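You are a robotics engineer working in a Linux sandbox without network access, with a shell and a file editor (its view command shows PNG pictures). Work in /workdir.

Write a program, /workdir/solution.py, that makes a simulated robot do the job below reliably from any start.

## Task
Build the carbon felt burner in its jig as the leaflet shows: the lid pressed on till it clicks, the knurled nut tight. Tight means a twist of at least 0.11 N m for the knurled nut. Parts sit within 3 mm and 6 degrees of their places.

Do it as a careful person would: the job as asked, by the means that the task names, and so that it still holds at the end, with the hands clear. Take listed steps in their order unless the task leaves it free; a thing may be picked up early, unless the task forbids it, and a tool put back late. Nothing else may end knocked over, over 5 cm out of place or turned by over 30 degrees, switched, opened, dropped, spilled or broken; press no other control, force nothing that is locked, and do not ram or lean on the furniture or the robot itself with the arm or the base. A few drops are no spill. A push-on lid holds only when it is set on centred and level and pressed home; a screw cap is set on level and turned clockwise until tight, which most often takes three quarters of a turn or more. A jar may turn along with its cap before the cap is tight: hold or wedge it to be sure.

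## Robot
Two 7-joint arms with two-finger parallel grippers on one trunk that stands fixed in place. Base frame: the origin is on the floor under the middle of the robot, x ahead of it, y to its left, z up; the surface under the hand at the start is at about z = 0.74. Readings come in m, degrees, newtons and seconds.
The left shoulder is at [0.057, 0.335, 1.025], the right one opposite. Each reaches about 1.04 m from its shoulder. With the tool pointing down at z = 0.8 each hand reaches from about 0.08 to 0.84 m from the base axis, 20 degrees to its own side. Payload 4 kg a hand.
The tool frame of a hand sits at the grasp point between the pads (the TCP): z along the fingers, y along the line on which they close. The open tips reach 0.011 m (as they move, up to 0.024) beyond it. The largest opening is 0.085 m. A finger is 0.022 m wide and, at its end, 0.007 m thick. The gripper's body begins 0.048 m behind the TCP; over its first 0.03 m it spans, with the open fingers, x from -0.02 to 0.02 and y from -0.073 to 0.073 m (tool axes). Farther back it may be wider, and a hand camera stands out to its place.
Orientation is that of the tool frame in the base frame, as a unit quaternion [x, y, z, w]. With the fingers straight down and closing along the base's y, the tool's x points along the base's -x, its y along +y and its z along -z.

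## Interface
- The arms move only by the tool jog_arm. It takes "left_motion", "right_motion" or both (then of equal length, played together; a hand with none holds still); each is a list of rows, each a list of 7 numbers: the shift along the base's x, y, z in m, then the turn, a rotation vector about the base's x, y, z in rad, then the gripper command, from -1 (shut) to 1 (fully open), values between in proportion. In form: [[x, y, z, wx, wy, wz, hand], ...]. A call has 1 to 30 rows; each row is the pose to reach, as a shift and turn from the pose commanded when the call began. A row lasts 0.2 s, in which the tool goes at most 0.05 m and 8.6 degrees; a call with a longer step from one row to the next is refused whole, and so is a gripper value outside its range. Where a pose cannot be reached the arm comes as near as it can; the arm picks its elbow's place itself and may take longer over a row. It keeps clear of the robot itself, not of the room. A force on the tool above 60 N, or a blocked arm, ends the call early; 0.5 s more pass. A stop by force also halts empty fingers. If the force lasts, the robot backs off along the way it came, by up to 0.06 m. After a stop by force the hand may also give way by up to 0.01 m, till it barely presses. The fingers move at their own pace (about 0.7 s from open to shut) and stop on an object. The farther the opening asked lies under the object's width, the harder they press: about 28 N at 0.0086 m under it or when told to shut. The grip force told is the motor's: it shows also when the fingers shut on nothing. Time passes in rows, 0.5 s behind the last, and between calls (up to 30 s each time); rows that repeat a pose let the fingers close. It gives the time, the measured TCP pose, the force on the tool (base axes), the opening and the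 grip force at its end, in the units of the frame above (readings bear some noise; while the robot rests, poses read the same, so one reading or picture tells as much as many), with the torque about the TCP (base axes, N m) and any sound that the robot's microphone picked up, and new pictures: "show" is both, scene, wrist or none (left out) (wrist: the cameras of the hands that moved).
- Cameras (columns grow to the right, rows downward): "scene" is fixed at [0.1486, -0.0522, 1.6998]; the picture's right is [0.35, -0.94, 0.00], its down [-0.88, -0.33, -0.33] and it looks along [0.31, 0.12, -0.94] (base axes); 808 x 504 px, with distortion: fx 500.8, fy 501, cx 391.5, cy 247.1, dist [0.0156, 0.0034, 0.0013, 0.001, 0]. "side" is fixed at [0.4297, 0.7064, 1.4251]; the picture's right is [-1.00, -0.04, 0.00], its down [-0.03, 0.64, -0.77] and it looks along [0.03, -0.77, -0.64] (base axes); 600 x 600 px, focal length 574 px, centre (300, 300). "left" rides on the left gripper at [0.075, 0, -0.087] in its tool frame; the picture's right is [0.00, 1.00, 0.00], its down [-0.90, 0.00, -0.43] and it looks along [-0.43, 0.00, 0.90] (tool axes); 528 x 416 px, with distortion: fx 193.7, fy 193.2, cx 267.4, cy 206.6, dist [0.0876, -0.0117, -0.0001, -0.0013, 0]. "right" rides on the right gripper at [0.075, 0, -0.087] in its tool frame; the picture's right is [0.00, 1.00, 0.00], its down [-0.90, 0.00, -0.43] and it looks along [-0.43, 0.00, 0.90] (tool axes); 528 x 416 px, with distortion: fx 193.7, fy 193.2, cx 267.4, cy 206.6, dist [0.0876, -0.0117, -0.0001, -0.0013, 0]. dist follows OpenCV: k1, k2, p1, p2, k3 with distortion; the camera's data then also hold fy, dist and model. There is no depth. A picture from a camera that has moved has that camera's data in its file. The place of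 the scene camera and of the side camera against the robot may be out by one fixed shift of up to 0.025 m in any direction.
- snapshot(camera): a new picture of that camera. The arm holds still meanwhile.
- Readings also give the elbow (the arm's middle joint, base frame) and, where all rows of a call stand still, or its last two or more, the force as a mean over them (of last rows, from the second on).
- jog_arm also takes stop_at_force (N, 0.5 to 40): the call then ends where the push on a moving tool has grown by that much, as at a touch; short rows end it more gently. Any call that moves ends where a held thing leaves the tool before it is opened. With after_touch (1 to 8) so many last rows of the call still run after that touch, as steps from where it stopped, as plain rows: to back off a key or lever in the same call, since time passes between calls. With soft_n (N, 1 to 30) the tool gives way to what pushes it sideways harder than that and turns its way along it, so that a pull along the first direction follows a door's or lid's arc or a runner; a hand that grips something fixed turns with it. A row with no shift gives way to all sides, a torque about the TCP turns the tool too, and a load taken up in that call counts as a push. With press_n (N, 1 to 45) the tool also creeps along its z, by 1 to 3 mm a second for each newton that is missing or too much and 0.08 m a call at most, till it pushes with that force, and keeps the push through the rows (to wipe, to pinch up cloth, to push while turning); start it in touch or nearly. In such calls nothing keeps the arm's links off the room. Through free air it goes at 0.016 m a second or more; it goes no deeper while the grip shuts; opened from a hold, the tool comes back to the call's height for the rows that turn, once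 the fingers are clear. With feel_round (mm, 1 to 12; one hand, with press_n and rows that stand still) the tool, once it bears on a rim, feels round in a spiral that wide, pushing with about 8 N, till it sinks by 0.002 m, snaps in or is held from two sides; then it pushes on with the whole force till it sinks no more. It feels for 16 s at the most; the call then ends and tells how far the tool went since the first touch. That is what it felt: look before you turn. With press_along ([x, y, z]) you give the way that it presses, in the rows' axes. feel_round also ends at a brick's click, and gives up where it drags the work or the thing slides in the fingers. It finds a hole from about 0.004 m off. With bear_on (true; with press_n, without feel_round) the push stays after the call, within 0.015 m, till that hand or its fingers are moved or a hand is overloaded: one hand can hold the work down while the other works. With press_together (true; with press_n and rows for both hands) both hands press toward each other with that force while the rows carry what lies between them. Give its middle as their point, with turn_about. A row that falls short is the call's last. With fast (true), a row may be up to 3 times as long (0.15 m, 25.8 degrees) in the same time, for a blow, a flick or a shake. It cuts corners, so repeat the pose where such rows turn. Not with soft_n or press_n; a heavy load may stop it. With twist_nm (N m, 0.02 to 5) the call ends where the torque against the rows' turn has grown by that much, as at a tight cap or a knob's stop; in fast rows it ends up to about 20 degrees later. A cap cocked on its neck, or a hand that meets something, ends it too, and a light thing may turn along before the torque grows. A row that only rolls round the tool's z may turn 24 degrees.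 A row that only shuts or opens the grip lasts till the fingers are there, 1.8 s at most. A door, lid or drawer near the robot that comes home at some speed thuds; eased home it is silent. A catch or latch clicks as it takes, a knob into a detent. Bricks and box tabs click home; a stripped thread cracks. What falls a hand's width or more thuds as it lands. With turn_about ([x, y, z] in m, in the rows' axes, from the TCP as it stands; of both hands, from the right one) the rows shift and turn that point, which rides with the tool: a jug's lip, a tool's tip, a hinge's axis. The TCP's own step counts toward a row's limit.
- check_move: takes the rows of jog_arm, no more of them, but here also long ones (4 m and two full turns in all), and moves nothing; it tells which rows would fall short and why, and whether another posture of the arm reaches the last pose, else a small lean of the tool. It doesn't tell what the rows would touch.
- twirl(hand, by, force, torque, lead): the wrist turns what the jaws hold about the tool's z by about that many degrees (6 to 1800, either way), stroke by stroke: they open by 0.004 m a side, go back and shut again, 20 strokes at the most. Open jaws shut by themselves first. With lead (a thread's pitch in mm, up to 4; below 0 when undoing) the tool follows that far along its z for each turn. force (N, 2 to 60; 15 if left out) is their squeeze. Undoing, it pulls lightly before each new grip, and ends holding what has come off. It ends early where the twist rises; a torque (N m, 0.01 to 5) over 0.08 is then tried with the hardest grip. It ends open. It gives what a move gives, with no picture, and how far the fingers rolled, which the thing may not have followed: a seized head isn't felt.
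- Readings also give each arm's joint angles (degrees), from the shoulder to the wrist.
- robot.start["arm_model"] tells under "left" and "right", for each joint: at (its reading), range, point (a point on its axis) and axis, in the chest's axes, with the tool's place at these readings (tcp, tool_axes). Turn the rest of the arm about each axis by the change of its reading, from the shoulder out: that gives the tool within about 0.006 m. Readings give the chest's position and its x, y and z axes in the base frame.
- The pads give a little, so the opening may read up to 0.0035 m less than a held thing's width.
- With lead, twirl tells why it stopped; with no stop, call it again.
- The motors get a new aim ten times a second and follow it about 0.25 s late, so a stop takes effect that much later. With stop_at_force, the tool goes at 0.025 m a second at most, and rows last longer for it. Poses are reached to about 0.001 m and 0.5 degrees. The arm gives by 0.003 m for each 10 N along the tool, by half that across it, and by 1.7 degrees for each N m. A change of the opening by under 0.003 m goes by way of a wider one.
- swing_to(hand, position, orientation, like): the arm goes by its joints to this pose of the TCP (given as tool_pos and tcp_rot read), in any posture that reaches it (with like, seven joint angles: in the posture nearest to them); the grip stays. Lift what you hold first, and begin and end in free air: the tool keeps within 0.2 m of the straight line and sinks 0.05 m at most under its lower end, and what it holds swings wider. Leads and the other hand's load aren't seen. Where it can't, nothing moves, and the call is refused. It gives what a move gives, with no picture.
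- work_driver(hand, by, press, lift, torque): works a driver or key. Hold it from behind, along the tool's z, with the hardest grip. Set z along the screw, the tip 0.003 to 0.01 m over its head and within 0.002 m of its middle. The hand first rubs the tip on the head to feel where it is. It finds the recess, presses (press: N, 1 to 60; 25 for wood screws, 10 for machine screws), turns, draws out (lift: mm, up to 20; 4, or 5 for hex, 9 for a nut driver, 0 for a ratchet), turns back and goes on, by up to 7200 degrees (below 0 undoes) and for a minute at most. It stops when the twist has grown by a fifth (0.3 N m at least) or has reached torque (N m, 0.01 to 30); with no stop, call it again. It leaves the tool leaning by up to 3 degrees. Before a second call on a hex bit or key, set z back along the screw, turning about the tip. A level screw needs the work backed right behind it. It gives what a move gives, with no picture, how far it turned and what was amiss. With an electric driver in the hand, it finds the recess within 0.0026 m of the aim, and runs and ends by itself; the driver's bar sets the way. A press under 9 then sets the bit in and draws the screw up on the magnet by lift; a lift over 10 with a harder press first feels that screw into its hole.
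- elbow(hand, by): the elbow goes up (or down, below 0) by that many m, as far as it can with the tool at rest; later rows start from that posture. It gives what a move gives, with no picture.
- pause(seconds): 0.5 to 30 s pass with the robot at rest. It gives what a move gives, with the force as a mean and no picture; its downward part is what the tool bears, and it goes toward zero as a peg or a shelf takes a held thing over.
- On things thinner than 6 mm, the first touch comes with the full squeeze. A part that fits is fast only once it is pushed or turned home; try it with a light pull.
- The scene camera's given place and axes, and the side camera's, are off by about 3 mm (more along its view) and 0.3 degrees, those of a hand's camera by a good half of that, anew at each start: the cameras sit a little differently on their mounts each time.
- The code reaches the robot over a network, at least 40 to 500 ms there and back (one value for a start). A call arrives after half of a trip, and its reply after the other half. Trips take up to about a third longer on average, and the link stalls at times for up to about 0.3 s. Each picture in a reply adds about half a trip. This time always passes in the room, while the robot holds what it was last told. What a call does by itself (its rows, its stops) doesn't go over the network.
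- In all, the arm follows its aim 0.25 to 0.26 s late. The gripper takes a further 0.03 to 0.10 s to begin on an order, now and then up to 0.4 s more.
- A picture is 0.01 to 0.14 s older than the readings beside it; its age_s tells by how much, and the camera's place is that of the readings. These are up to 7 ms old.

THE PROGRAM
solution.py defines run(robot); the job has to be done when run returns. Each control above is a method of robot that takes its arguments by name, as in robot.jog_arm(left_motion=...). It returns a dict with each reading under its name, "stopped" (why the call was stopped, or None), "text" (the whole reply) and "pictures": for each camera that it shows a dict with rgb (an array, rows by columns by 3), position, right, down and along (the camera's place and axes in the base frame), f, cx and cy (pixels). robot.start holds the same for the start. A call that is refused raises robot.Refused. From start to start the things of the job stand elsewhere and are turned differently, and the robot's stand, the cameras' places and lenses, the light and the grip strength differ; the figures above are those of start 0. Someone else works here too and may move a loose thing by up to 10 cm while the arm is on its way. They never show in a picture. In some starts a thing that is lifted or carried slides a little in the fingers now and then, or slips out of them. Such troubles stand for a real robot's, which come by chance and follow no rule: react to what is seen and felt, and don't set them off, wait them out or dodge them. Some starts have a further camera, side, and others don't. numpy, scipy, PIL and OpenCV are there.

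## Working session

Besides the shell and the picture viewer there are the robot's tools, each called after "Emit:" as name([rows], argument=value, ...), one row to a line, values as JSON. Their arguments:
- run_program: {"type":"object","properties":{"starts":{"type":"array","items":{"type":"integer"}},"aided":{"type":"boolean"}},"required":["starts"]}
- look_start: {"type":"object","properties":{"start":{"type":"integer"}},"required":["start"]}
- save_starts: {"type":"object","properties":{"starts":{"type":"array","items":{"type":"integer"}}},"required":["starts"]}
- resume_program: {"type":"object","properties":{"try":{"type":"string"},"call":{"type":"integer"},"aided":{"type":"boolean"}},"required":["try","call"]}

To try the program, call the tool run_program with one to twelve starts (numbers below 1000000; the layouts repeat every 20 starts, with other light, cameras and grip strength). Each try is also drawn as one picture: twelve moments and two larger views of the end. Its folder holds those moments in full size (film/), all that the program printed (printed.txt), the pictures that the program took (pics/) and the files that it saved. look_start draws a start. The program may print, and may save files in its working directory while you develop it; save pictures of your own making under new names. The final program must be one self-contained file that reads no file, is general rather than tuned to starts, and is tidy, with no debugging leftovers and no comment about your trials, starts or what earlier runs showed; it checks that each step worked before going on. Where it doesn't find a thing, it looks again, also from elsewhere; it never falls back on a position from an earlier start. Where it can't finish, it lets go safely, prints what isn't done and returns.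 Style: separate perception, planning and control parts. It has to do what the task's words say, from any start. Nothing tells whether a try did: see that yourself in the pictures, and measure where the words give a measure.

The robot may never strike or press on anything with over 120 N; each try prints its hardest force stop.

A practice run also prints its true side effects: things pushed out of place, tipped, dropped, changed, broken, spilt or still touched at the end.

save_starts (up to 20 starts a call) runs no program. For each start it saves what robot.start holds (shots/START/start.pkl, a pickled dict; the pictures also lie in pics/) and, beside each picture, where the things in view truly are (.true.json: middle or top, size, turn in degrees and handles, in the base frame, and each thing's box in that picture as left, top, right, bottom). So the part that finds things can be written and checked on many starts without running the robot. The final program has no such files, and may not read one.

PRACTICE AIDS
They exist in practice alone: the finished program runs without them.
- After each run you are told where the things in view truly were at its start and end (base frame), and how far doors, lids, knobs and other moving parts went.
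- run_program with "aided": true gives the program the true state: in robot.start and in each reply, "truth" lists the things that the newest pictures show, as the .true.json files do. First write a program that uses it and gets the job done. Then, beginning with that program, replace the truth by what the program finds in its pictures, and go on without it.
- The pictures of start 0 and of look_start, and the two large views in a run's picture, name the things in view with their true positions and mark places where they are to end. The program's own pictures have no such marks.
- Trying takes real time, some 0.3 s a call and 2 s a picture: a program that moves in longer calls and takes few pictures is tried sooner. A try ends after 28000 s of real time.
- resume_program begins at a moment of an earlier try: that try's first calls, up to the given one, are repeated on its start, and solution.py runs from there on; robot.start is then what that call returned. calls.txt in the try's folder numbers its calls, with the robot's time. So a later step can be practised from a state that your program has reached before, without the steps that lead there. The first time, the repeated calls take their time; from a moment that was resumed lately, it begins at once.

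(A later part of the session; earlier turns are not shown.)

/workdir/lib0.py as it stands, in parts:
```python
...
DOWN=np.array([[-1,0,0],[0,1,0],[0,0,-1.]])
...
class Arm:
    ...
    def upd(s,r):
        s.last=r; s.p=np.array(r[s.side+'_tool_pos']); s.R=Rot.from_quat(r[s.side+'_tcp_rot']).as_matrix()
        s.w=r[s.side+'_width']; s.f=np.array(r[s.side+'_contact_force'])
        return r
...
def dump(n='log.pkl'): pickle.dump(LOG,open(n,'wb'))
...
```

Emit:
run_program(starts=[18], aided=true)

```text
start 18: the program ran to its end; ended at 465 s after 365 calls; force stops 0; side effects: none; picture: runs/003_start18/film.png
truly, at the start (base frame, m): brass core tube middle [0.501, 0.006, 0.768], turned 18.0 degrees; carbon felt coil middle [0.467, 0.3, 0.752], turned 148.0 degrees; drilled inner wall middle [0.378, 0.177, 0.764], turned -86.0 degrees; white wick ring middle [0.292, 0.189, 0.763], turned -166.0 degrees; gauze cover middle [0.271, 0.068, 0.756], turned -145.0 degrees; brass flame spreader middle [0.393, -0.037, 0.757], turned -156.0 degrees; brown burner lid middle [0.453, -0.137, 0.762], turned 121.0 degrees; knurled nut middle [0.57, 0.129, 0.746], turned 177.0 degrees; burner tin middle [0.425, 0.05, 0.78], turned -90.0 degrees; felt burner leaflet middle [0.742, -0.014, 0.873], turned -90.0 degrees; felt burner project board middle [0.395, 0.05, 0.752], turned -90.0 degrees; red lead middle [0.534, 0.51, 0.743]; red plug middle [0.652, 0.48, 0.746], turned -90.0 degrees; red plug middle [0.652, 0.54, 0.746], turned -90.0 degrees; yellow match box middle [0.845, -0.325, 0.748], turned -75.0 degrees
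truly, at the end (base frame, m): brass core tube middle [0.499, 0.005, 0.768], turned 18.0 degrees; carbon felt coil middle [0.466, 0.301, 0.752], turned 148.0 degrees; drilled inner wall middle [0.38, 0.179, 0.764], turned -86.0 degrees; white wick ring middle [0.29, 0.19, 0.763], turned -168.0 degrees; gauze cover middle [0.273, 0.069, 0.756], turned -146.0 degrees; brass flame spreader middle [0.394, -0.037, 0.757], turned -155.0 degrees; brown burner lid middle [0.455, -0.142, 0.762], turned 119.0 degrees; knurled nut middle [0.57, 0.129, 0.746], turned -179.0 degrees; burner tin middle [0.425, 0.05, 0.78], turned -90.0 degrees; felt burner leaflet middle [0.742, -0.014, 0.873], turned -90.0 degrees; felt burner project board middle [0.395, 0.05, 0.752], turned -90.0 degrees; red plug middle [0.652, 0.48, 0.746], turned -90.0 degrees; red lead middle [0.534, 0.51, 0.743]; red plug middle [0.652, 0.54, 0.746], turned -90.0 degrees; cork sanding block middle [0.715, -0.52, 0.756], turned -67.0 degrees
01, 0.04, 0.02] t=305.6
right p=[ 0.4857 -0.0287  0.9669] rv=[ 72.75 -23.12 -29.75] w=0.0852 f=[-0.1 -0.5  0.2] gf=0.1 tq=[0.01, 0.02, 0.02] t=310.2
brass flame spreader left p=[ 0.3929 -0.0378  0.779 ] rv=[-0.34  0.11 -0.23] w=0.0434 f=[ 0.6  0.1 -0.8] gf=0.0 tq=[0.02, 0.03, 0.03] t=339.9
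left p=[ 0.3931 -0.0378  0.7803] rv=[-0.34  0.11 -0.23] w=0.0274 f=[ 0.8 -0.6  0.7] gf=21.5 tq=[-0.02, -0.03, -0.01] t=341.4
left p=[0.4217 0.0315 0.9807] rv=[-75.05  -0.37   0.25] w=0.0274 f=[-0.2 -0.4 -0.5] gf=21.6 tq=[0.0, -0.02, 0.01] t=345.3 [25.3, 42.0, 36.0, 124.2, 89.6, -98.6, 71.3]
right p=[0.4938 0.0145 0.9733] rv=[74.79  0.    0.37] w=0.0852 f=[-0.2 -0.4  0.1] gf=0.0 tq=[0.0, 0.01, 0.01] t=349.0
right p=[0.4965 0.0164 0.9685] rv=[55.03  0.    0.12] w=0.0852 f=[ 0.  -0.1  0.6] gf=0.0 tq=[-0.06, -0.03, 0.01] t=353.1
right p=[ 0.4904 -0.0281  0.9729] rv=[ 72.67 -22.72 -29.47] w=0.0852 f=[0.4 0.6 0.5] gf=0.0 tq=[-0.01, -0.01, 0.01] t=357.6
brown burner lid left p=[ 0.4521 -0.1385  0.7806] rv=[ 0.    0.11 -0.11] w=0.0763 f=[-0.7 -0.1 -0.4] gf=0.1 tq=[0.0, 0.01, 0.01] t=387.9
left p=[ 0.4532 -0.1387  0.7811] rv=[ 0.    0.11 -0.11] w=0.0602 f=[-0.2  0.6  0.2] gf=21.3 tq=[0.01, 0.01, 0.02] t=389.4
left p=[0.4197 0.0328 0.9808] rv=[-75.05   0.     0.25] w=0.0602 f=[-0.9 -0.1  0.2] gf=20.1 tq=[0.0, 0.05, 0.03] t=393.4 [2.5, 37.5, 4.0, 123.5, 94.7, -78.3, 70.3]
right p=[0.4951 0.015  0.9656] rv=[75.3   0.12  0.  ] w=0.0852 f=[0.1 0.4 0.8] gf=0.1 tq=[0.03, 0.0, 0.03] t=397.0
right p=[0.4939 0.0092 0.968 ] rv=[55.18  0.12  0.  ] w=0.0852 f=[0.8 0.7 0.6] gf=0.0 tq=[0.01, -0.02, 0.0] t=401.9
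right p=[ 0.488  -0.0321  0.9698] rv=[ 72.42 -22.85 -29.97] w=0.0852 f=[ 0.  -0.6  0.3] gf=0.1 tq=[0.0, -0.04, 0.01] t=406.1
knurled nut left p=[0.5686 0.128  0.764 ] rv=[0.   0.34 0.  ] w=0.0351 f=[-0.1  0.  -0.7] gf=0.0 tq=[-0.01, 0.0, -0.03] t=436.1
left p=[0.5687 0.128  0.7643] rv=[0.   0.23 0.  ] w=0.0194 f=[-0.5 -0.5  0.4] gf=21.0 tq=[-0.03, -0.01, 0.0] t=437.7
left p=[0.4201 0.03   0.976 ] rv=[-75.05   0.    -0.12] w=0.0194 f=[ 0.5  0.3 -0.5] gf=21.4 tq=[0.0, 0.03, -0.03] t=441.6 [5.8, 38.5, 8.0, 123.3, 93.7, -80.7, 71.3]
right p=[0.4943 0.015  0.9674] rv=[75.05 -0.12  0.  ] w=0.0852 f=[ 0.  -1.   0.3] gf=0.0 tq=[-0.03, 0.01, 0.0] t=444.5
right p=[0.4941 0.015  0.9617] rv=[54.92  0.36  0.  ] w=0.0852 f=[ 0.5  0.5 -0.5] gf=0.0 tq=[-0.03, -0.02, 0.01] t=448.1
right p=[ 0.485  -0.0293  0.9646] rv=[ 72.57 -22.61 -29.6 ] w=0.0852 f=[ 0.  -0.2 -0.1] gf=0.0 tq=[0.01, -0.01, 0.0] t=453.4
```

```bash
cd /workdir; grep -v "^right p" runs/003_start18/printed.txt | cut -c1-220 | head -100; cat > sheet.py <<'EOF'
import numpy as np, cv2, pickle
def sheet(ims,path,cols,scale=1,labels=None):
    h,w=max(i.shape[0] for i in ims),max(i.shape[1] for i in ims); h=int(h*scale); w=int(w*scale)
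    rows=(len(ims)+cols-1)//cols; W=np.zeros((rows*h,cols*w,3),np.uint8)
    for i,im in enumerate(ims):
        if im.ndim==2: im=np.dstack([im]*3)
        im=np.clip(im,0,255).astype(np.uint8)
        if scale!=1: im=cv2.resize(im,(int(im.shape[1]*scale),int(im.shape[0]*scale)),interpolation=cv2.INTER_CUBIC if scale>1 else cv2.INTER_AREA)
        im=np.ascontiguousarray(im)
        if labels: cv2.putText(im,str(labels[i]),(2,12),0,0.4,(255,255,0),1)
        W[(i//cols)*h:(i//cols)*h+im.shape[0],(i%cols)*w:(i%cols)*w+im.shape[1]]=im
    cv2.imwrite(path,W[...,::-1])
EOF
python3 -c "
from sheet import *
L=pickle.load(open('runs/003_start18/log.pkl','rb'))
print(L[0]['rkeys'])
g=lambda im:(im/255.)**0.7*255
sheet([g(l['pic']['rgb'][20:220,164:364]) for l in L if l['tag'].startswith('under')],'v/a.png',6,1.6)
sheet([g(l['pic']['rgb'][20:220,164:364]) for l in L if l['tag'].startswith('top')],'v/b.png',6,1.6)
sheet([g(l['pic']['rgb'][10:260,139:389]) for l in L if l['tag'].startswith('tin')],'v/c.png',5,1.6)
"
```

```text
left p=[ 0.3212 -0.0546  0.7727] rv=[0. 0. 0.] w=0.0851 f=[-0.1  0.5  0.1] gf=0.1 tq=[0.01, 0.03, 0.0] t=7.2
STOP stopped in row 12 (left hand): the force on the tool changed by as much as was asked; the commanded pose now lies on the row's line, as far along as the tool got
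0.085 pred 0.7630049296057355 left p=[ 0.3184 -0.0487  0.7627] rv=[0. 0. 0.] w=0.0851 f=[0.6 0.4 0. ] gf=0.0 tq=[0.02, 0.0, 0.0] t=10.2
left p=[ 0.3192 -0.0506  0.7785] rv=[0. 0. 0.] w=0.0602 f=[ 0.3 -0.6 -0.6] gf=0.1 tq=[0.02, -0.02, 0.02] t=13.0
STOP stopped in row 11 (left hand): the force on the tool changed by as much as was asked; the commanded pose now lies on the row's line, as far along as the tool got
0.06 pred 0.7711035744885952 left p=[ 0.32   -0.0513  0.7708] rv=[0. 0. 0.] w=0.0602 f=[ 0.6  0.  -0.2] gf=0.0 tq=[-0.01, 0.01, 0.03] t=16.0
left p=[ 0.3198 -0.0503  0.7839] rv=[0.11 0.   0.  ] w=0.0405 f=[-0.8 -0.5  1.1] gf=0.0 tq=[-0.01, 0.02, 0.01] t=18.4
STOP stopped in row 12 (left hand): the force on the tool changed by as much as was asked; the commanded pose now lies on the row's line, as far along as the tool got
0.04 pred 0.7747641737475555 left p=[ 0.3189 -0.05    0.7745] rv=[0.11 0.   0.  ] w=0.0405 f=[-0.2  0.1  0.7] gf=0.0 tq=[0.0, -0.02, 0.01] t=21.4
left p=[ 0.3201 -0.0512  0.7841] rv=[-0.46  0.11  0.  ] w=0.0204 f=[-0.1 -0.9  0.7] gf=0.0 tq=[0.0, -0.03, 0.01] t=24.1
STOP stopped in row 12 (left hand): the force on the tool changed by as much as was asked; the commanded pose now lies on the row's line, as far along as the tool got
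0.02 pred 0.7764677882667038 left p=[ 0.3195 -0.0489  0.7761] rv=[0.11 0.   0.  ] w=0.0204 f=[-0.4 -0.1 -0.3] gf=0.1 tq=[-0.02, -0.02, 0.0] t=27.3
left p=[ 0.3194 -0.0505  0.7837] rv=[ 0.11  0.   -0.11] w=0.0004 f=[-0.4 -0.6 -0.9] gf=26.6 tq=[0.0, -0.03, 0.0] t=29.9
STOP stopped in row 10 (left hand): the force on the tool changed by as much as was asked; the commanded pose now lies on the row's line, as far along as the tool got
0.0 pred 0.7763904992068096 left p=[ 0.321  -0.0502  0.7761] rv=[ 0.11  0.   -0.11] w=0.0004 f=[-0.6  0.2 -0.9] gf=26.8 tq=[-0.04, 0.02, 0.0] t=32.5
time: 32.5
left_tool_pos: [0.321, -0.0502, 0.7761]
left_tcp_rot: [0.001, 1.0, 0.001, 0.0]
left_contact_force: [-0.6, 0.2, -0.9]
left_torque: [-0.04, 0.02, 0.0]
left_width: 0.0004
left_grasp_force: 26.8
left_joint angles: [41.7, 43.7, -21.0, 102.3, 23.5, 38.4, 104.0]
left_elbow: [0.2795, 0.1439, 1.3314]
right_tool_pos: [0.4006, -0.3498, 0.9993]
right_tcp_rot: [0.0, 1.0, 0.0, 0.0]
right_contact_force: [0.6, 0.2, 0.3]
right_torque: [-0.02, -0.02, -0.01]
right_width: 0.0852
right_grasp_force: 0.1
right_joint angles: [-51.0, 15.1, -58.3, 106.0, 14.0, 66.6, 167.9]
right_elbow: [0.1165, -0.4164, 1.4295]
left joints allow a turn about the tool's z of: [110.0, -360.0]
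chest position: [0.0, -0.0002, 1.0247]
chest axes: [[1.0, 0.0, 0.0], [0.0, 1.0, 0.0], [0.0, 0.0, 1.0]]
stopped in row 10 (left hand): the force on the tool changed by as much as was asked; the commanded pose now lies on the row's line, as far along as the tool got
[0.48605508 0.05       0.83739115]
left p=[0.4847 0.0493 0.8365] rv=[ 0.23  0.   -0.11] w=0.0855 f=[-0.6  0.   0.1] gf=0.1 tq=[0.02, 0.0, 0.03] t=36.8 [18.7, 42.6, -24.7, 89.6, 21.2, 52.6, 129.5]
[0.425      0.11105508 0.83739115]
left p=[0.4256 0.1119 0.8353] rv=[ 0.13  0.13 89.92] w=0.0855 f=[ 0.5 -0.1 -0.2] gf=0.0 tq=[0.01, 0.0, -0.03] t=41.9 [28.0, 31.8, -3.7, 107.5, 2.9, 40.9, 56.7]
[ 0.425      -0.01105508  0.83739115]
left p=[ 0.4225 -0.0096  0.8366] rv=[  0.13  -0.25 -90.08] w=0.0855 f=[ 0.4  0.3 -0.4] gf=0.0 tq=[-0.03, 0.02, -0.01] t=49.9 [5.5, 73.2, -88.2, 91.7, 73.5, 87.7, 173.4]
[0.42723085 0.05223085 0.83207232]
left p=[0.4271 0.0501 0.8318] rv=[-0.12  0.   44.92] w=0.0855 f=[ 0.1  0.7 -0.4] gf=0.0 tq=[-0.02, 0.03, -0.01] t=56.0 [-0.7, 57.7, -69.7, 99.2, 58.8, 67.8, 48.8]
[0.42723085 0.04776915 0.83207232]
left p=[0.4286 0.0481 0.8314] rv=[  0.24   0.24 -45.03] w=0.0855 f=[-0.1 -1.2 -0.4] gf=0.1 tq=[0.0, -0.04, -0.01] t=61.1 [-2.5, 69.3, -84.3, 98.3, 69.9, 82.1, 131.7]
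[0.48325286 0.05       0.81754145]
left p=[0.483  0.0494 0.8182] rv=[  0.23 -25.18  -0.12] w=0.0855 f=[-0.2  0.4  0.5] gf=0.0 tq=[-0.01, 0.01, 0.02] t=65.3 [2.7, 61.2, -71.1, 112.1, 93.2, 72.3, 65.9]
[ 4.54126432e-01 -4.48460074e-04  8.17541449e-01]
left p=[ 4.541e-01 -5.000e-04  8.161e-01] rv=[-13.3  -22.49 -59.13] w=0.0855 f=[ 0.3 -0.3  0.2] gf=0.0 tq=[-0.02, 0.02, -0.01] t=69.6 [-10.7, 70.8, -82.4, 114.2, 93.9, 57.3, 132.2]
[0.45412643 0.10044846 0.81754145]
left p=[0.4542 0.0992 0.8161] rv=[ 13.18 -22.74  59.01] w=0.0855 f=[ 0.6  0.3 -0.3] gf=0.0 tq=[0.0, -0.04, 0.01] t=75.6 [12.7, 58.8, -60.0, 98.1, 69.4, 83.2, 22.8]
[0.47591169 0.05       0.82015433]
left p=[0.4762 0.0515 0.8202] rv=[ -0.24 -45.03   0.12] w=0.0855 f=[-0.1 -1.1 -0.8] gf=0.1 tq=[0.0, -0.03, -0.01] t=79.9 [16.7, 58.7, -57.2, 125.8, 112.5, 80.9, 35.5]
[0.45045584 0.00590918 0.82015433]
left p=[0.4512 0.0079 0.8209] rv=[-23.71 -40.42 -56.64] w=0.0855 f=[0.5 0.6 0.6] gf=0.0 tq=[0.01, -0.02, -0.01] t=84.2 [-16.5, 62.9, -64.2, 130.8, 144.4, 35.3, 87.9]
brass core tube left p=[0.5011 0.0075 0.7989] rv=[ 0.11 -0.46 -0.34] w=0.028 f=[ 0.5 -0.3  0.1] gf=0.0 tq=[-0.01, 0.01, 0.02] t=104.4
left p=[0.5011 0.0075 0.7989] rv=[ 0.11 -0.46 -0.34] w=0.0133 f=[ 0.  -0.3 -0.6] gf=21.1 tq=[-0.01, 0.02, -0.01] t=105.9
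left p=[0.4194 0.031  0.9769] rv=[-75.05   0.25  -0.12] w=0.0133 f=[-0.7 -0.1 -0.9] gf=21.7 tq=[0.0, -0.01, 0.01] t=109.6 [-45.3, 82.8, -87.2, 121.6, 28.2, 16.6, 149.7]
carbon felt coil left p=[0.4669 0.3019 0.7785] rv=[-0.34  0.11  0.  ] w=0.0473 f=[-0.8  0.   0.4] gf=0.1 tq=[-0.08, 0.03, 0.04] t=152.8
left p=[0.4678 0.301  0.7784] rv=[-0.46  0.11 -0.11] w=0.031 f=[-0.1 -0.6  0.1] gf=21.5 tq=[-0.01, -0.02, -0.02] t=154.5
left p=[0.4205 0.0316 0.9775] rv=[-74.73  -0.12   0.12] w=0.031 f=[ 0.1 -0.3 -0.5] gf=20.9 tq=[0.04, 0.03, 0.02] t=158.3 [10.9, 38.3, 15.3, 123.7, 92.8, -84.7, 71.1]
drilled inner wall left p=[0.3753 0.1774 0.7886] rv=[0.23 0.34 0.34] w=0.0521 f=[ 0.1 -0.5  0.9] gf=0.1 tq=[-0.02, -0.01, -0.05] t=200.7
left p=[0.3752 0.1774 0.7888] rv=[0.23 0.34 0.34] w=0.0363 f=[-0.2 -0.5 -0.2] gf=21.2 tq=[0.02, 0.03, -0.01] t=202.2
left p=[0.4207 0.03   0.9813] rv=[-75.05   0.    -0.12] w=0.0363 f=[ 0.2 -0.4  0.2] gf=20.9 tq=[0.0, -0.01, -0.03] t=206.1 [11.7, 38.2, 16.2, 123.5, 92.7, -85.6, 70.9]
white wick ring left p=[0.2926 0.1875 0.7858] rv=[-0.23  0.    0.46] w=0.0666 f=[ 0.1 -1.3  0.6] gf=0.1 tq=[0.0, -0.02, 0.0] t=245.3
left p=[0.2929 0.1875 0.7859] rv=[-0.23  0.    0.  ] w=0.0497 f=[0.1 0.1 0.6] gf=17.7 tq=[0.0, 0.02, -0.04] t=246.5
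left p=[0.4217 0.0318 0.9785] rv=[-75.05   0.12   0.37] w=0.0497 f=[ 0.9 -0.2  0.7] gf=18.1 tq=[0.04, 0.0, 0.05] t=250.5 [12.0, 38.7, 16.9, 123.5, 92.6, -86.1, 70.8]
gauze cover left p=[0.27   0.0689 0.7776] rv=[ 0.   -0.23 -0.23] w=0.0593 f=[0.2 0.1 0.1] gf=0.1 tq=[0.0, 0.0, 0.0] t=291.5
left p=[0.2702 0.069  0.7777] rv=[ 0.    0.34 -0.23] w=0.0423 f=[-0.9  0.3  0.7] gf=18.1 tq=[-0.03, -0.03, 0.0] t=293.1
left p=[0.4187 0.0268 0.9773] rv=[-75.05  -0.12   0.12] w=0.0423 f=[ 0.2 -1.  -0.5] gf=17.6 tq=[0.03, 0.0, 0.0] t=297.0 [-44.7, 82.4, -86.8, 122.2, 29.3, 14.9, 148.4]
brass flame spreader left p=[ 0.3929 -0.0378  0.779 ] rv=[-0.34  0.11 -0.23] w=0.0434 f=[ 0.6  0.1 -0.8] gf=0.0 tq=[0.02, 0.03, 0.03] t=339.9
left p=[ 0.3931 -0.0378  0.7803] rv=[-0.34  0.11 -0.23] w=0.0274 f=[ 0.8 -0.6  0.7] gf=21.5 tq=[-0.02, -0.03, -0.01] t=341.4
left p=[0.4217 0.0315 0.9807] rv=[-75.05  -0.37   0.25] w=0.0274 f=[-0.2 -0.4 -0.5] gf=21.6 tq=[0.0, -0.02, 0.01] t=345.3 [25.3, 42.0, 36.0, 124.2, 89.6, -98.6, 71.3]
brown burner lid left p=[ 0.4521 -0.1385  0.7806] rv=[ 0.    0.11 -0.11] w=0.0763 f=[-0.7 -0.1 -0.4] gf=0.1 tq=[0.0, 0.01, 0.01] t=387.9
left p=[ 0.4532 -0.1387  0.7811] rv=[ 0.    0.11 -0.11] w=0.0602 f=[-0.2  0.6  0.2] gf=21.3 tq=[0.01, 0.01, 0.02] t=389.4
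left p=[0.4197 0.0328 0.9808] rv=[-75.05   0.     0.25] w=0.0602 f=[-0.9 -0.1  0.2] gf=20.1 tq=[0.0, 0.05, 0.03] t=393.4 [2.5, 37.5, 4.0, 123.5, 94.7, -78.3, 70.3]
knurled nut left p=[0.5686 0.128  0.764 ] rv=[0.   0.34 0.  ] w=0.0351 f=[-0.1  0.  -0.7] gf=0.0 tq=[-0.01, 0.0, -0.03] t=436.1
left p=[0.5687 0.128  0.7643] rv=[0.   0.23 0.  ] w=0.0194 f=[-0.5 -0.5  0.4] gf=21.0 tq=[-0.03, -0.01, 0.0] t=437.7
left p=[0.4201 0.03   0.976 ] rv=[-75.05   0.    -0.12] w=0.0194 f=[ 0.5  0.3 -0.5] gf=21.4 tq=[0.0, 0.03, -0.03] t=441.6 [5.8, 38.5, 8.0, 123.3, 93.7, -80.7, 71.3]
['stopped', 'text', 'taken', 'truth', 'pictures']
```

View /workdir/v/a.png

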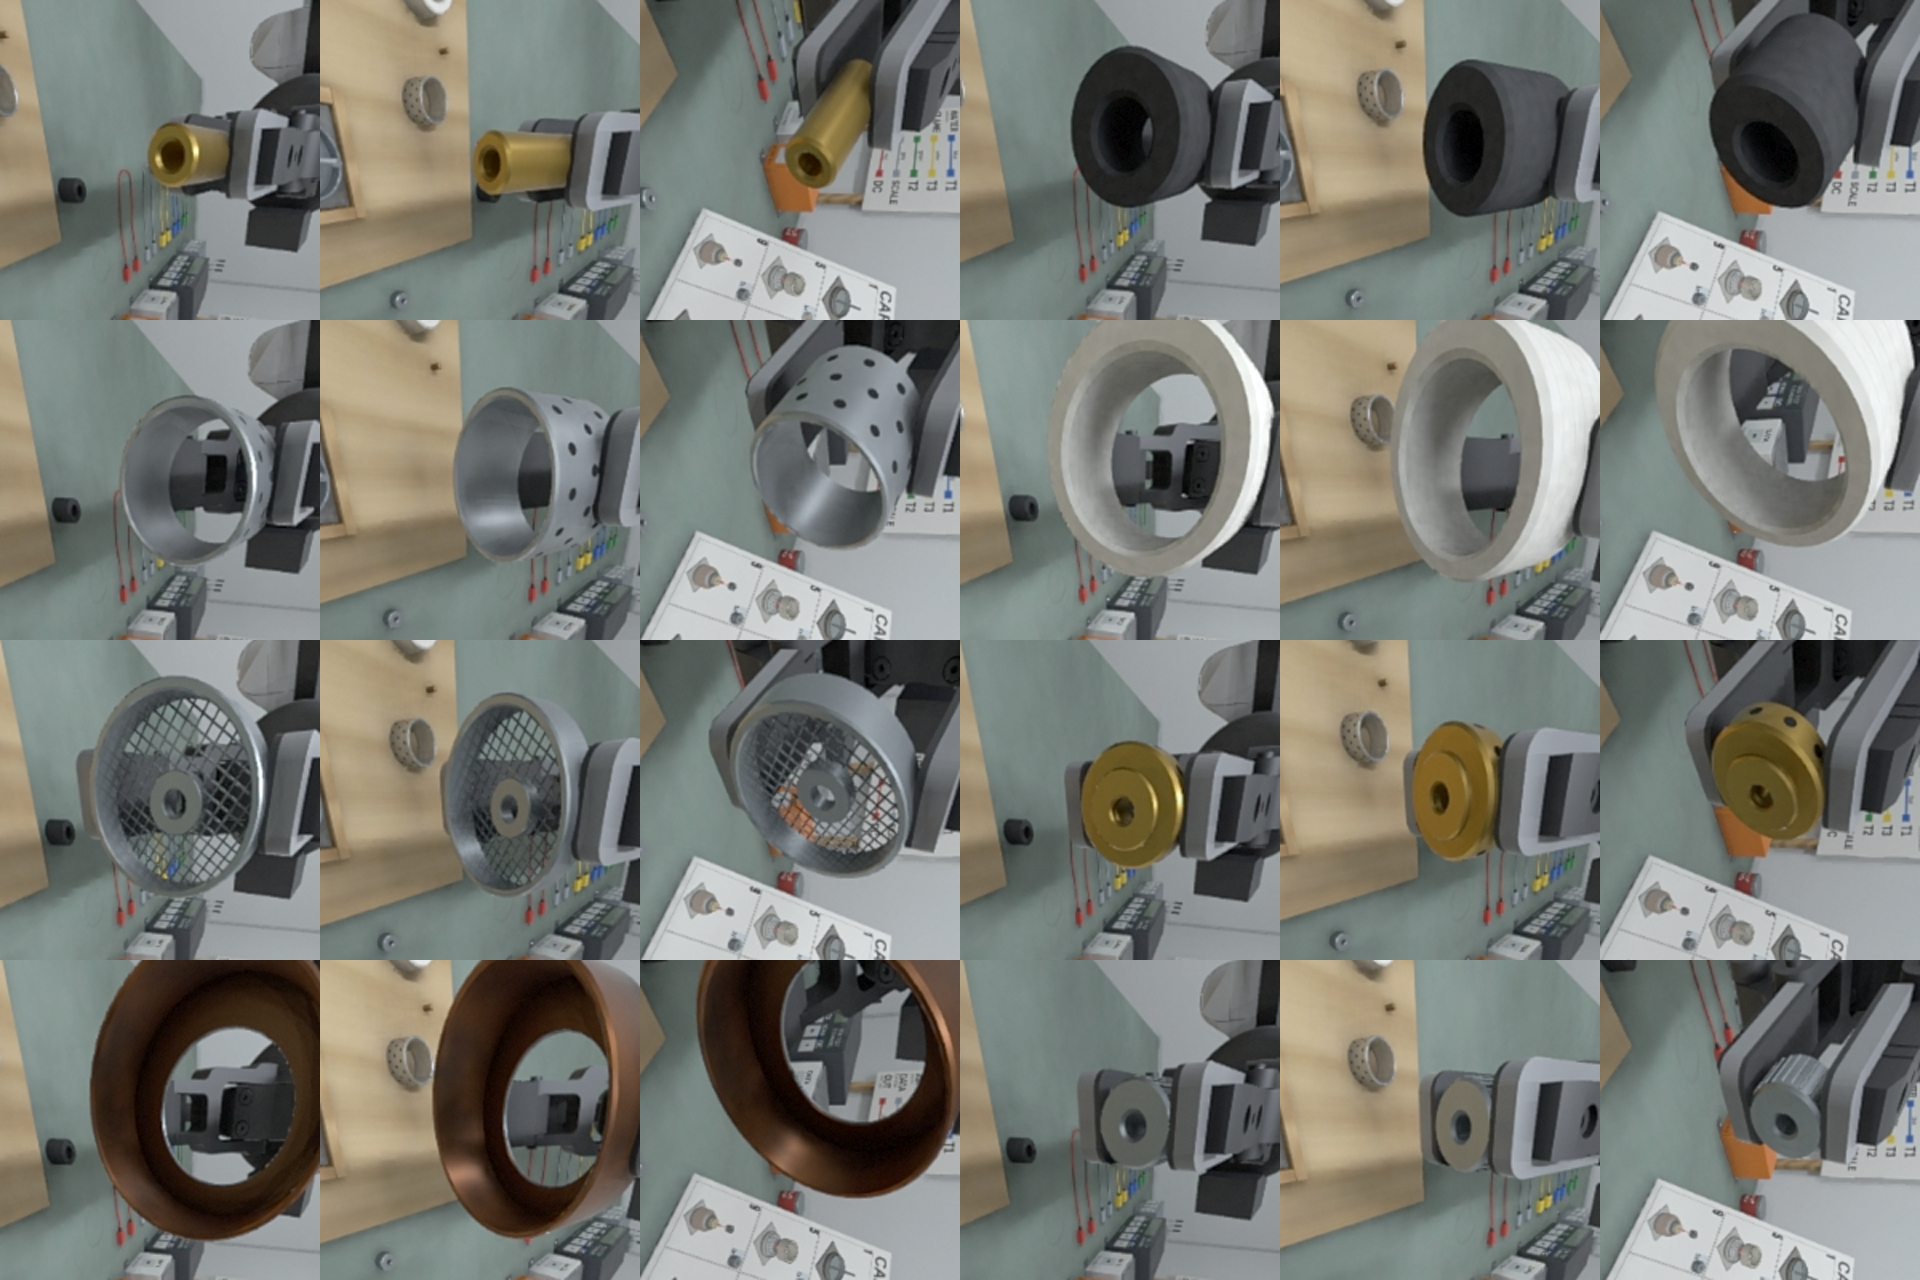

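View /workdir/v/b.png

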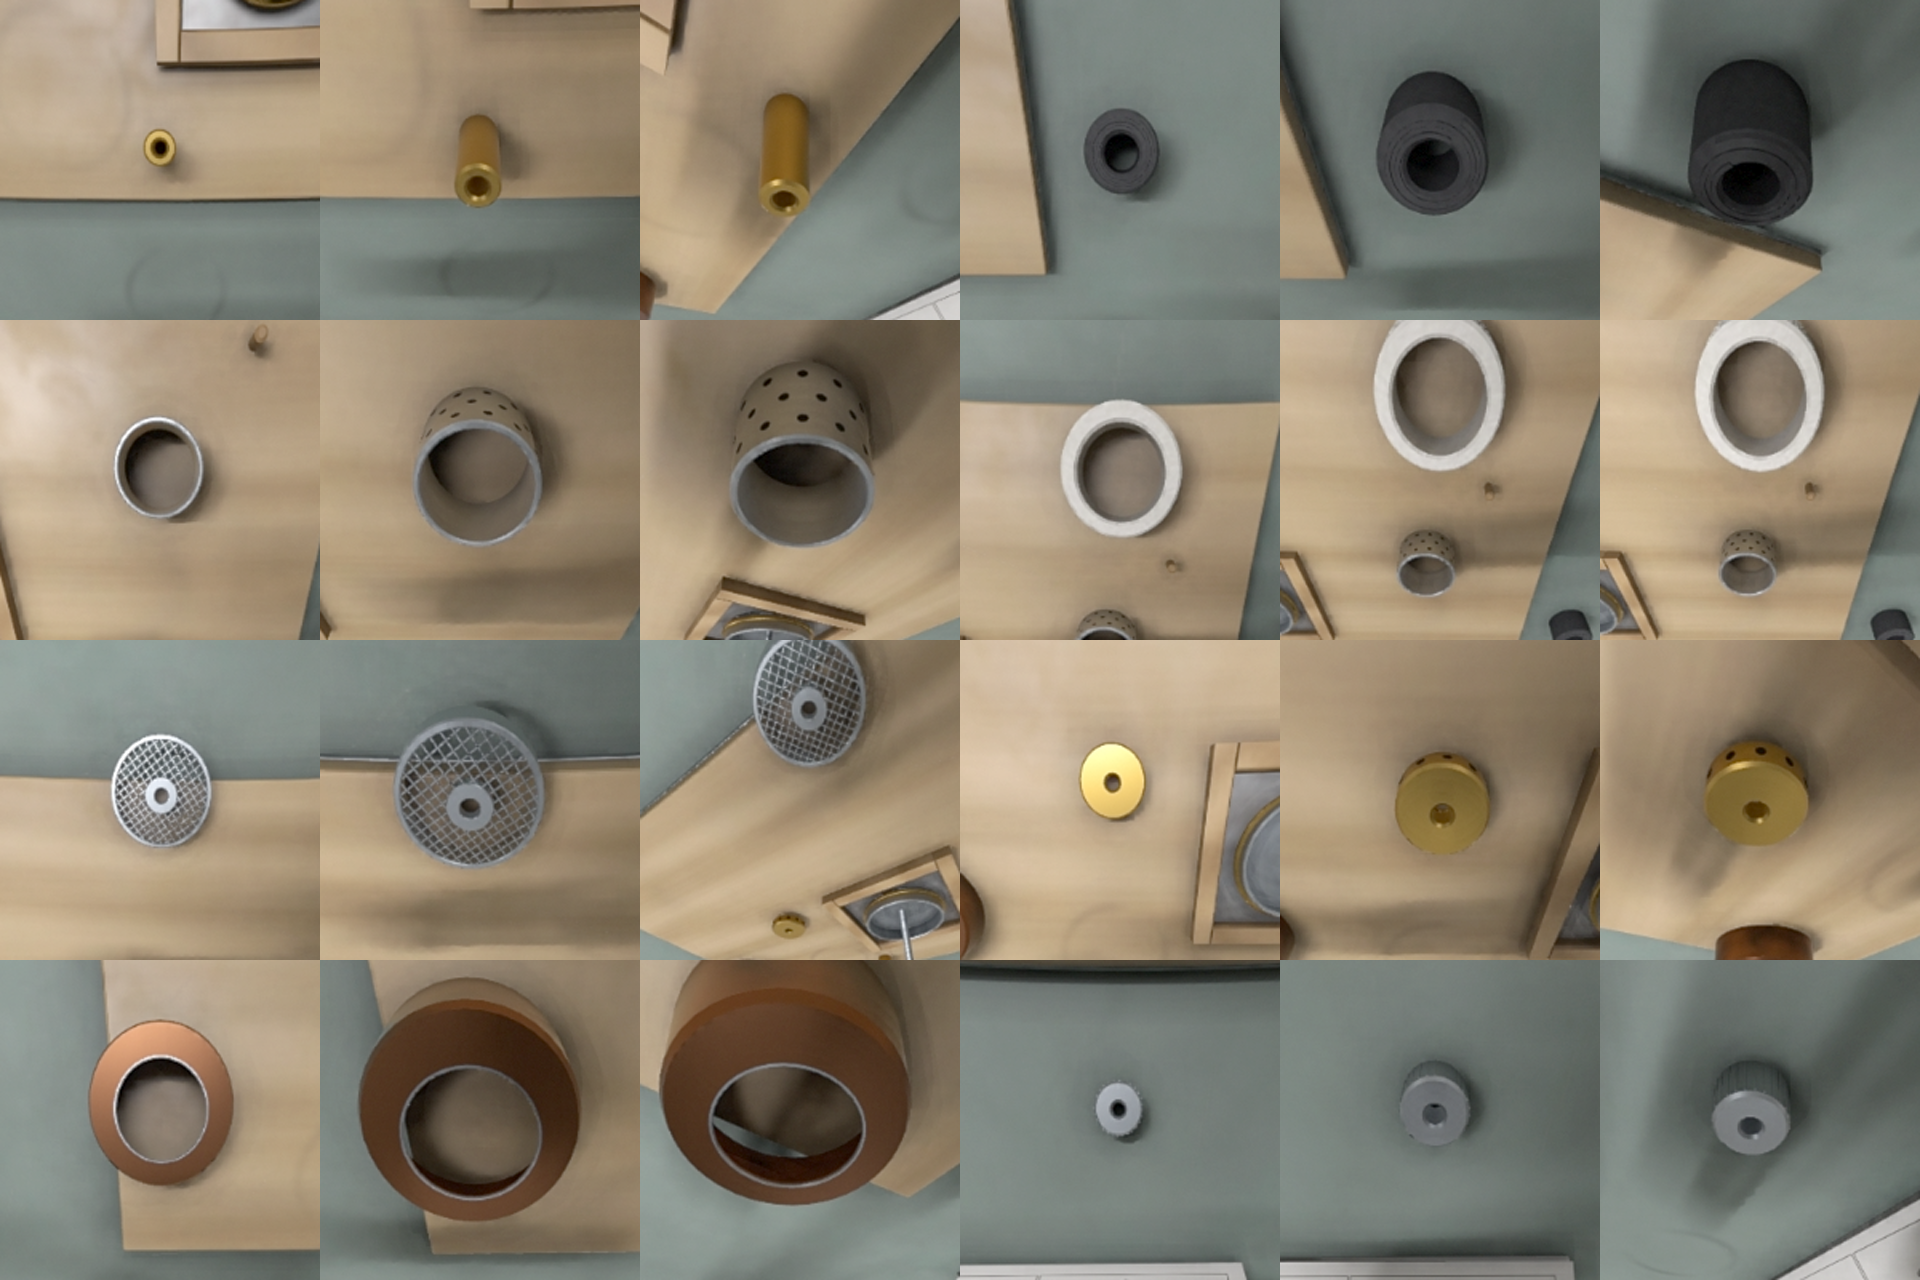

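View /workdir/v/c.png

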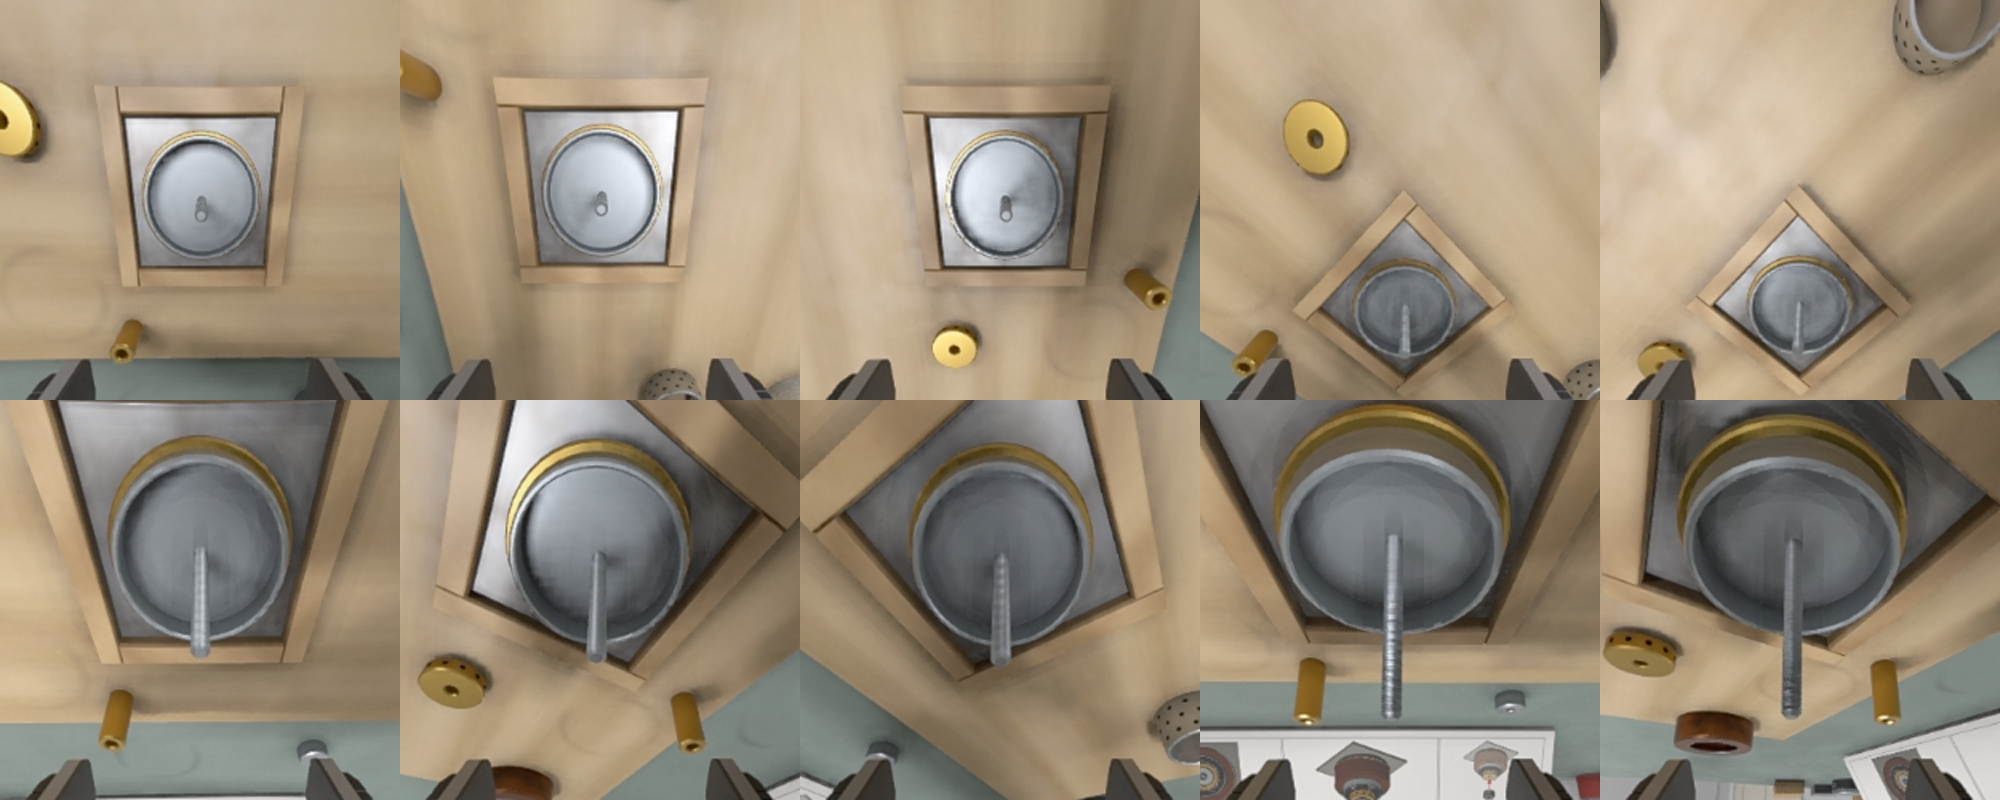

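```bash
cd /workdir; cat > solution.py <<'EOF'
import sys; sys.path.insert(0,'/workdir')
from lib0 import *
def run(robot):
  try:
    L=Arm(robot,'left'); R=Arm(robot,'right')
    c=L.p.copy(); 
    def mv(d,hold=0,n=None,**kw):
        nonlocal c
        d=np.array(d,float); n=n or max(1,int(np.ceil(np.linalg.norm(d)/0.045)))
        rows=[[*map(float,d*(i+1)/n),0,0,0,1] for i in range(n)]; rows+=[rows[-1]]*hold
        L.upd(robot.jog_arm(left_motion=rows,**kw)); c=c+d
        print((d*1e3).round(1),hold,'err',((L.p-c)*1e3).round(1),np.degrees(Rot.from_matrix(L.R@DOWN.T).as_rotvec()).round(2),L.last['time'])
    mv(np.array([0.43,0.05,0.88])-c); mv([0,0,0]); mv([0,0,0],3)
    for d in ([.05,0,0],[-.05,0,0],[0,.05,0],[0,-.05,0],[0,0,.05],[0,0,-.05]):
        mv(d); mv([0,0,0])
    for i in range(6): mv([0.0004,0,0])
    for i in range(6): mv([-0.0004,0,0])
    for i in range(6): mv([0,0.0004,0])
    for i in range(6): mv([0,-0.0004,0])
    for i in range(8): mv([0,0,-0.004],n=4)
    for i in range(4): mv([0,0,0.008],n=4)
    for i in range(4): mv([0,0,-0.008],n=4,stop_at_force=5)
  finally: dump()
EOF
```

```text
(no output)
```

Emit:
run_program(starts=[18])

```text
start 18: the program ran to its end; ended at 54 s after 55 calls; force stops 0; side effects: none; picture: runs/004_start18/film.png
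truly, at the start (base frame, m): brass core tube middle [0.501, 0.006, 0.768], turned 18.0 degrees; carbon felt coil middle [0.467, 0.3, 0.752], turned 148.0 degrees; drilled inner wall middle [0.378, 0.177, 0.764], turned -86.0 degrees; white wick ring middle [0.292, 0.189, 0.763], turned -166.0 degrees; gauze cover middle [0.271, 0.068, 0.756], turned -145.0 degrees; brass flame spreader middle [0.393, -0.037, 0.757], turned -156.0 degrees; brown burner lid middle [0.453, -0.137, 0.762], turned 121.0 degrees; knurled nut middle [0.57, 0.129, 0.746], turned 177.0 degrees; burner tin middle [0.425, 0.05, 0.78], turned -90.0 degrees; felt burner leaflet middle [0.742, -0.014, 0.873], turned -90.0 degrees; felt burner project board middle [0.395, 0.05, 0.752], turned -90.0 degrees; red lead middle [0.534, 0.51, 0.743]; red plug middle [0.652, 0.48, 0.746], turned -90.0 degrees; red plug middle [0.652, 0.54, 0.746], turned -90.0 degrees; yellow match box middle [0.845, -0.325, 0.748], turned -75.0 degrees
truly, at the end (base frame, m): brass core tube middle [0.501, 0.006, 0.768], turned 18.0 degrees; carbon felt coil middle [0.467, 0.3, 0.752], turned 148.0 degrees; drilled inner wall middle [0.378, 0.177, 0.764], turned -86.0 degrees; white wick ring middle [0.292, 0.189, 0.763], turned -166.0 degrees; gauze cover middle [0.271, 0.068, 0.756], turned -145.0 degrees; brass flame spreader middle [0.393, -0.037, 0.757], turned -156.0 degrees; brown burner lid middle [0.453, -0.137, 0.762], turned 121.0 degrees; knurled nut middle [0.57, 0.129, 0.746], turned 177.0 degrees; burner tin middle [0.425, 0.05, 0.78], turned -90.0 degrees; felt burner project board middle [0.395, 0.05, 0.752], turned -90.0 degrees; felt burner leaflet middle [0.742, -0.014, 0.873], turned -90.0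 degrees; yellow match box middle [0.845, -0.325, 0.748], turned -75.0 degrees
0.23  0.    0.  ] 8.5
[0. 0. 0.] 0 err [-0.8  0.4 -0.2] [0. 0. 0.] 9.2
[  0. -50.   0.] 0 err [ 1.1 -0.7 -1.1] [0.11 0.   0.  ] 10.2
[0. 0. 0.] 0 err [ 0.9 -0.2 -1.2] [0. 0. 0.] 10.9
[ 0.  0. 50.] 0 err [-1.2  1.9 -0.5] [0. 0. 0.] 11.9
[0. 0. 0.] 0 err [-1.2  1.8 -0.4] [0. 0. 0.] 12.7
[  0.   0. -50.] 0 err [-0.1  1.4  0.3] [0.   0.11 0.  ] 13.6
[0. 0. 0.] 0 err [-0.1  1.3  0.5] [0. 0. 0.] 14.4
[0.4 0.  0. ] 0 err [0.6 1.4 0.6] [0. 0. 0.] 15.2
[0.4 0.  0. ] 0 err [0.  1.4 0.4] [0. 0. 0.] 15.9
[0.4 0.  0. ] 0 err [1.  1.2 0.5] [0. 0. 0.] 16.7
[0.4 0.  0. ] 0 err [0.3 0.1 0.2] [0. 0. 0.] 17.4
[0.4 0.  0. ] 0 err [-0.2  1.2 -0.8] [0. 0. 0.] 18.2
[0.4 0.  0. ] 0 err [-0.  -0.5 -0.7] [0. 0. 0.] 18.9
[-0.4  0.   0. ] 0 err [-0.7 -0.3  0.8] [0. 0. 0.] 19.7
[-0.4  0.   0. ] 0 err [-0.2 -0.3  0.6] [0. 0. 0.] 20.5
[-0.4  0.   0. ] 0 err [-1.  -0.1  0.5] [0. 0. 0.] 21.2
[-0.4  0.   0. ] 0 err [-0.5 -0.2  0.6] [0. 0. 0.] 22.0
[-0.4  0.   0. ] 0 err [-1.1  0.   0.5] [0. 0. 0.] 22.7
[-0.4  0.   0. ] 0 err [-0.6  0.   0.5] [0. 0. 0.] 23.5
[0.  0.4 0. ] 0 err [-0.6  0.8 -0.6] [0. 0. 0.] 24.3
[0.  0.4 0. ] 0 err [-0.9  0.5 -0.2] [0.   0.11 0.  ] 25.0
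[0.  0.4 0. ] 0 err [-0.6 -0.3  0.4] [0. 0. 0.] 25.8
[0.  0.4 0. ] 0 err [-0.5  0.4  0.4] [0. 0. 0.] 26.5
[0.  0.4 0. ] 0 err [-0.5 -0.1  0.5] [0. 0. 0.] 27.3
[0.  0.4 0. ] 0 err [-0.1  0.6 -0.5] [0. 0. 0.] 28.0
[ 0.  -0.4  0. ] 0 err [-0.8  0.1  0.4] [0. 0. 0.] 28.8
[ 0.  -0.4  0. ] 0 err [0.6 0.2 0.7] [0. 0. 0.] 29.6
[ 0.  -0.4  0. ] 0 err [0.5 0.6 0.6] [0. 0. 0.] 30.3
[ 0.  -0.4  0. ] 0 err [0.2 0.  0.3] [0. 0. 0.] 31.1
[ 0.  -0.4  0. ] 0 err [ 0.2 -0.5  0.5] [0. 0. 0.] 31.8
[ 0.  -0.4  0. ] 0 err [0.2 0.  0.4] [0. 0. 0.] 32.6
[ 0.  0. -4.] 0 err [ 1.3 -0.4  0.5] [0. 0. 0.] 33.9
[ 0.  0. -4.] 0 err [0.5 0.5 0.4] [0. 0. 0.] 35.3
[ 0.  0. -4.] 0 err [0.2 0.4 1.2] [0. 0. 0.] 36.7
[ 0.  0. -4.] 0 err [0.5 0.3 0.6] [0. 0. 0.] 38.0
[ 0.  0. -4.] 0 err [0.6 0.5 1.4] [0. 0. 0.] 39.4
[ 0.  0. -4.] 0 err [ 0.1 -0.5  0.8] [0. 0. 0.] 40.7
[ 0.  0. -4.] 0 err [-0.1 -0.4 -0.5] [0. 0. 0.] 42.1
[ 0.  0. -4.] 0 err [0.3 0.7 0. ] [0. 0. 0.] 43.5
[0. 0. 8.] 0 err [1.  0.2 0.4] [0. 0. 0.] 44.8
[0. 0. 8.] 0 err [0.5 0.2 0.4] [0. 0. 0.] 46.2
[0. 0. 8.] 0 err [0.3 0.4 0.8] [0. 0. 0.] 47.6
[0. 0. 8.] 0 err [-0.3 -0.2  0.3] [0. 0. 0.] 49.0
[ 0.  0. -8.] 0 err [ 0.3  0.8 -0.4] [0. 0. 0.] 50.4
[ 0.  0. -8.] 0 err [ 0.9  0.2 -0.2] [0. 0. 0.] 51.7
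[ 0.  0. -8.] 0 err [ 0.5  0.5 -0.4] [0. 0. 0.] 53.1
[ 0.  0. -8.] 0 err [-0.4 -0.7 -0.3] [0. 0. 0.] 54.4
```

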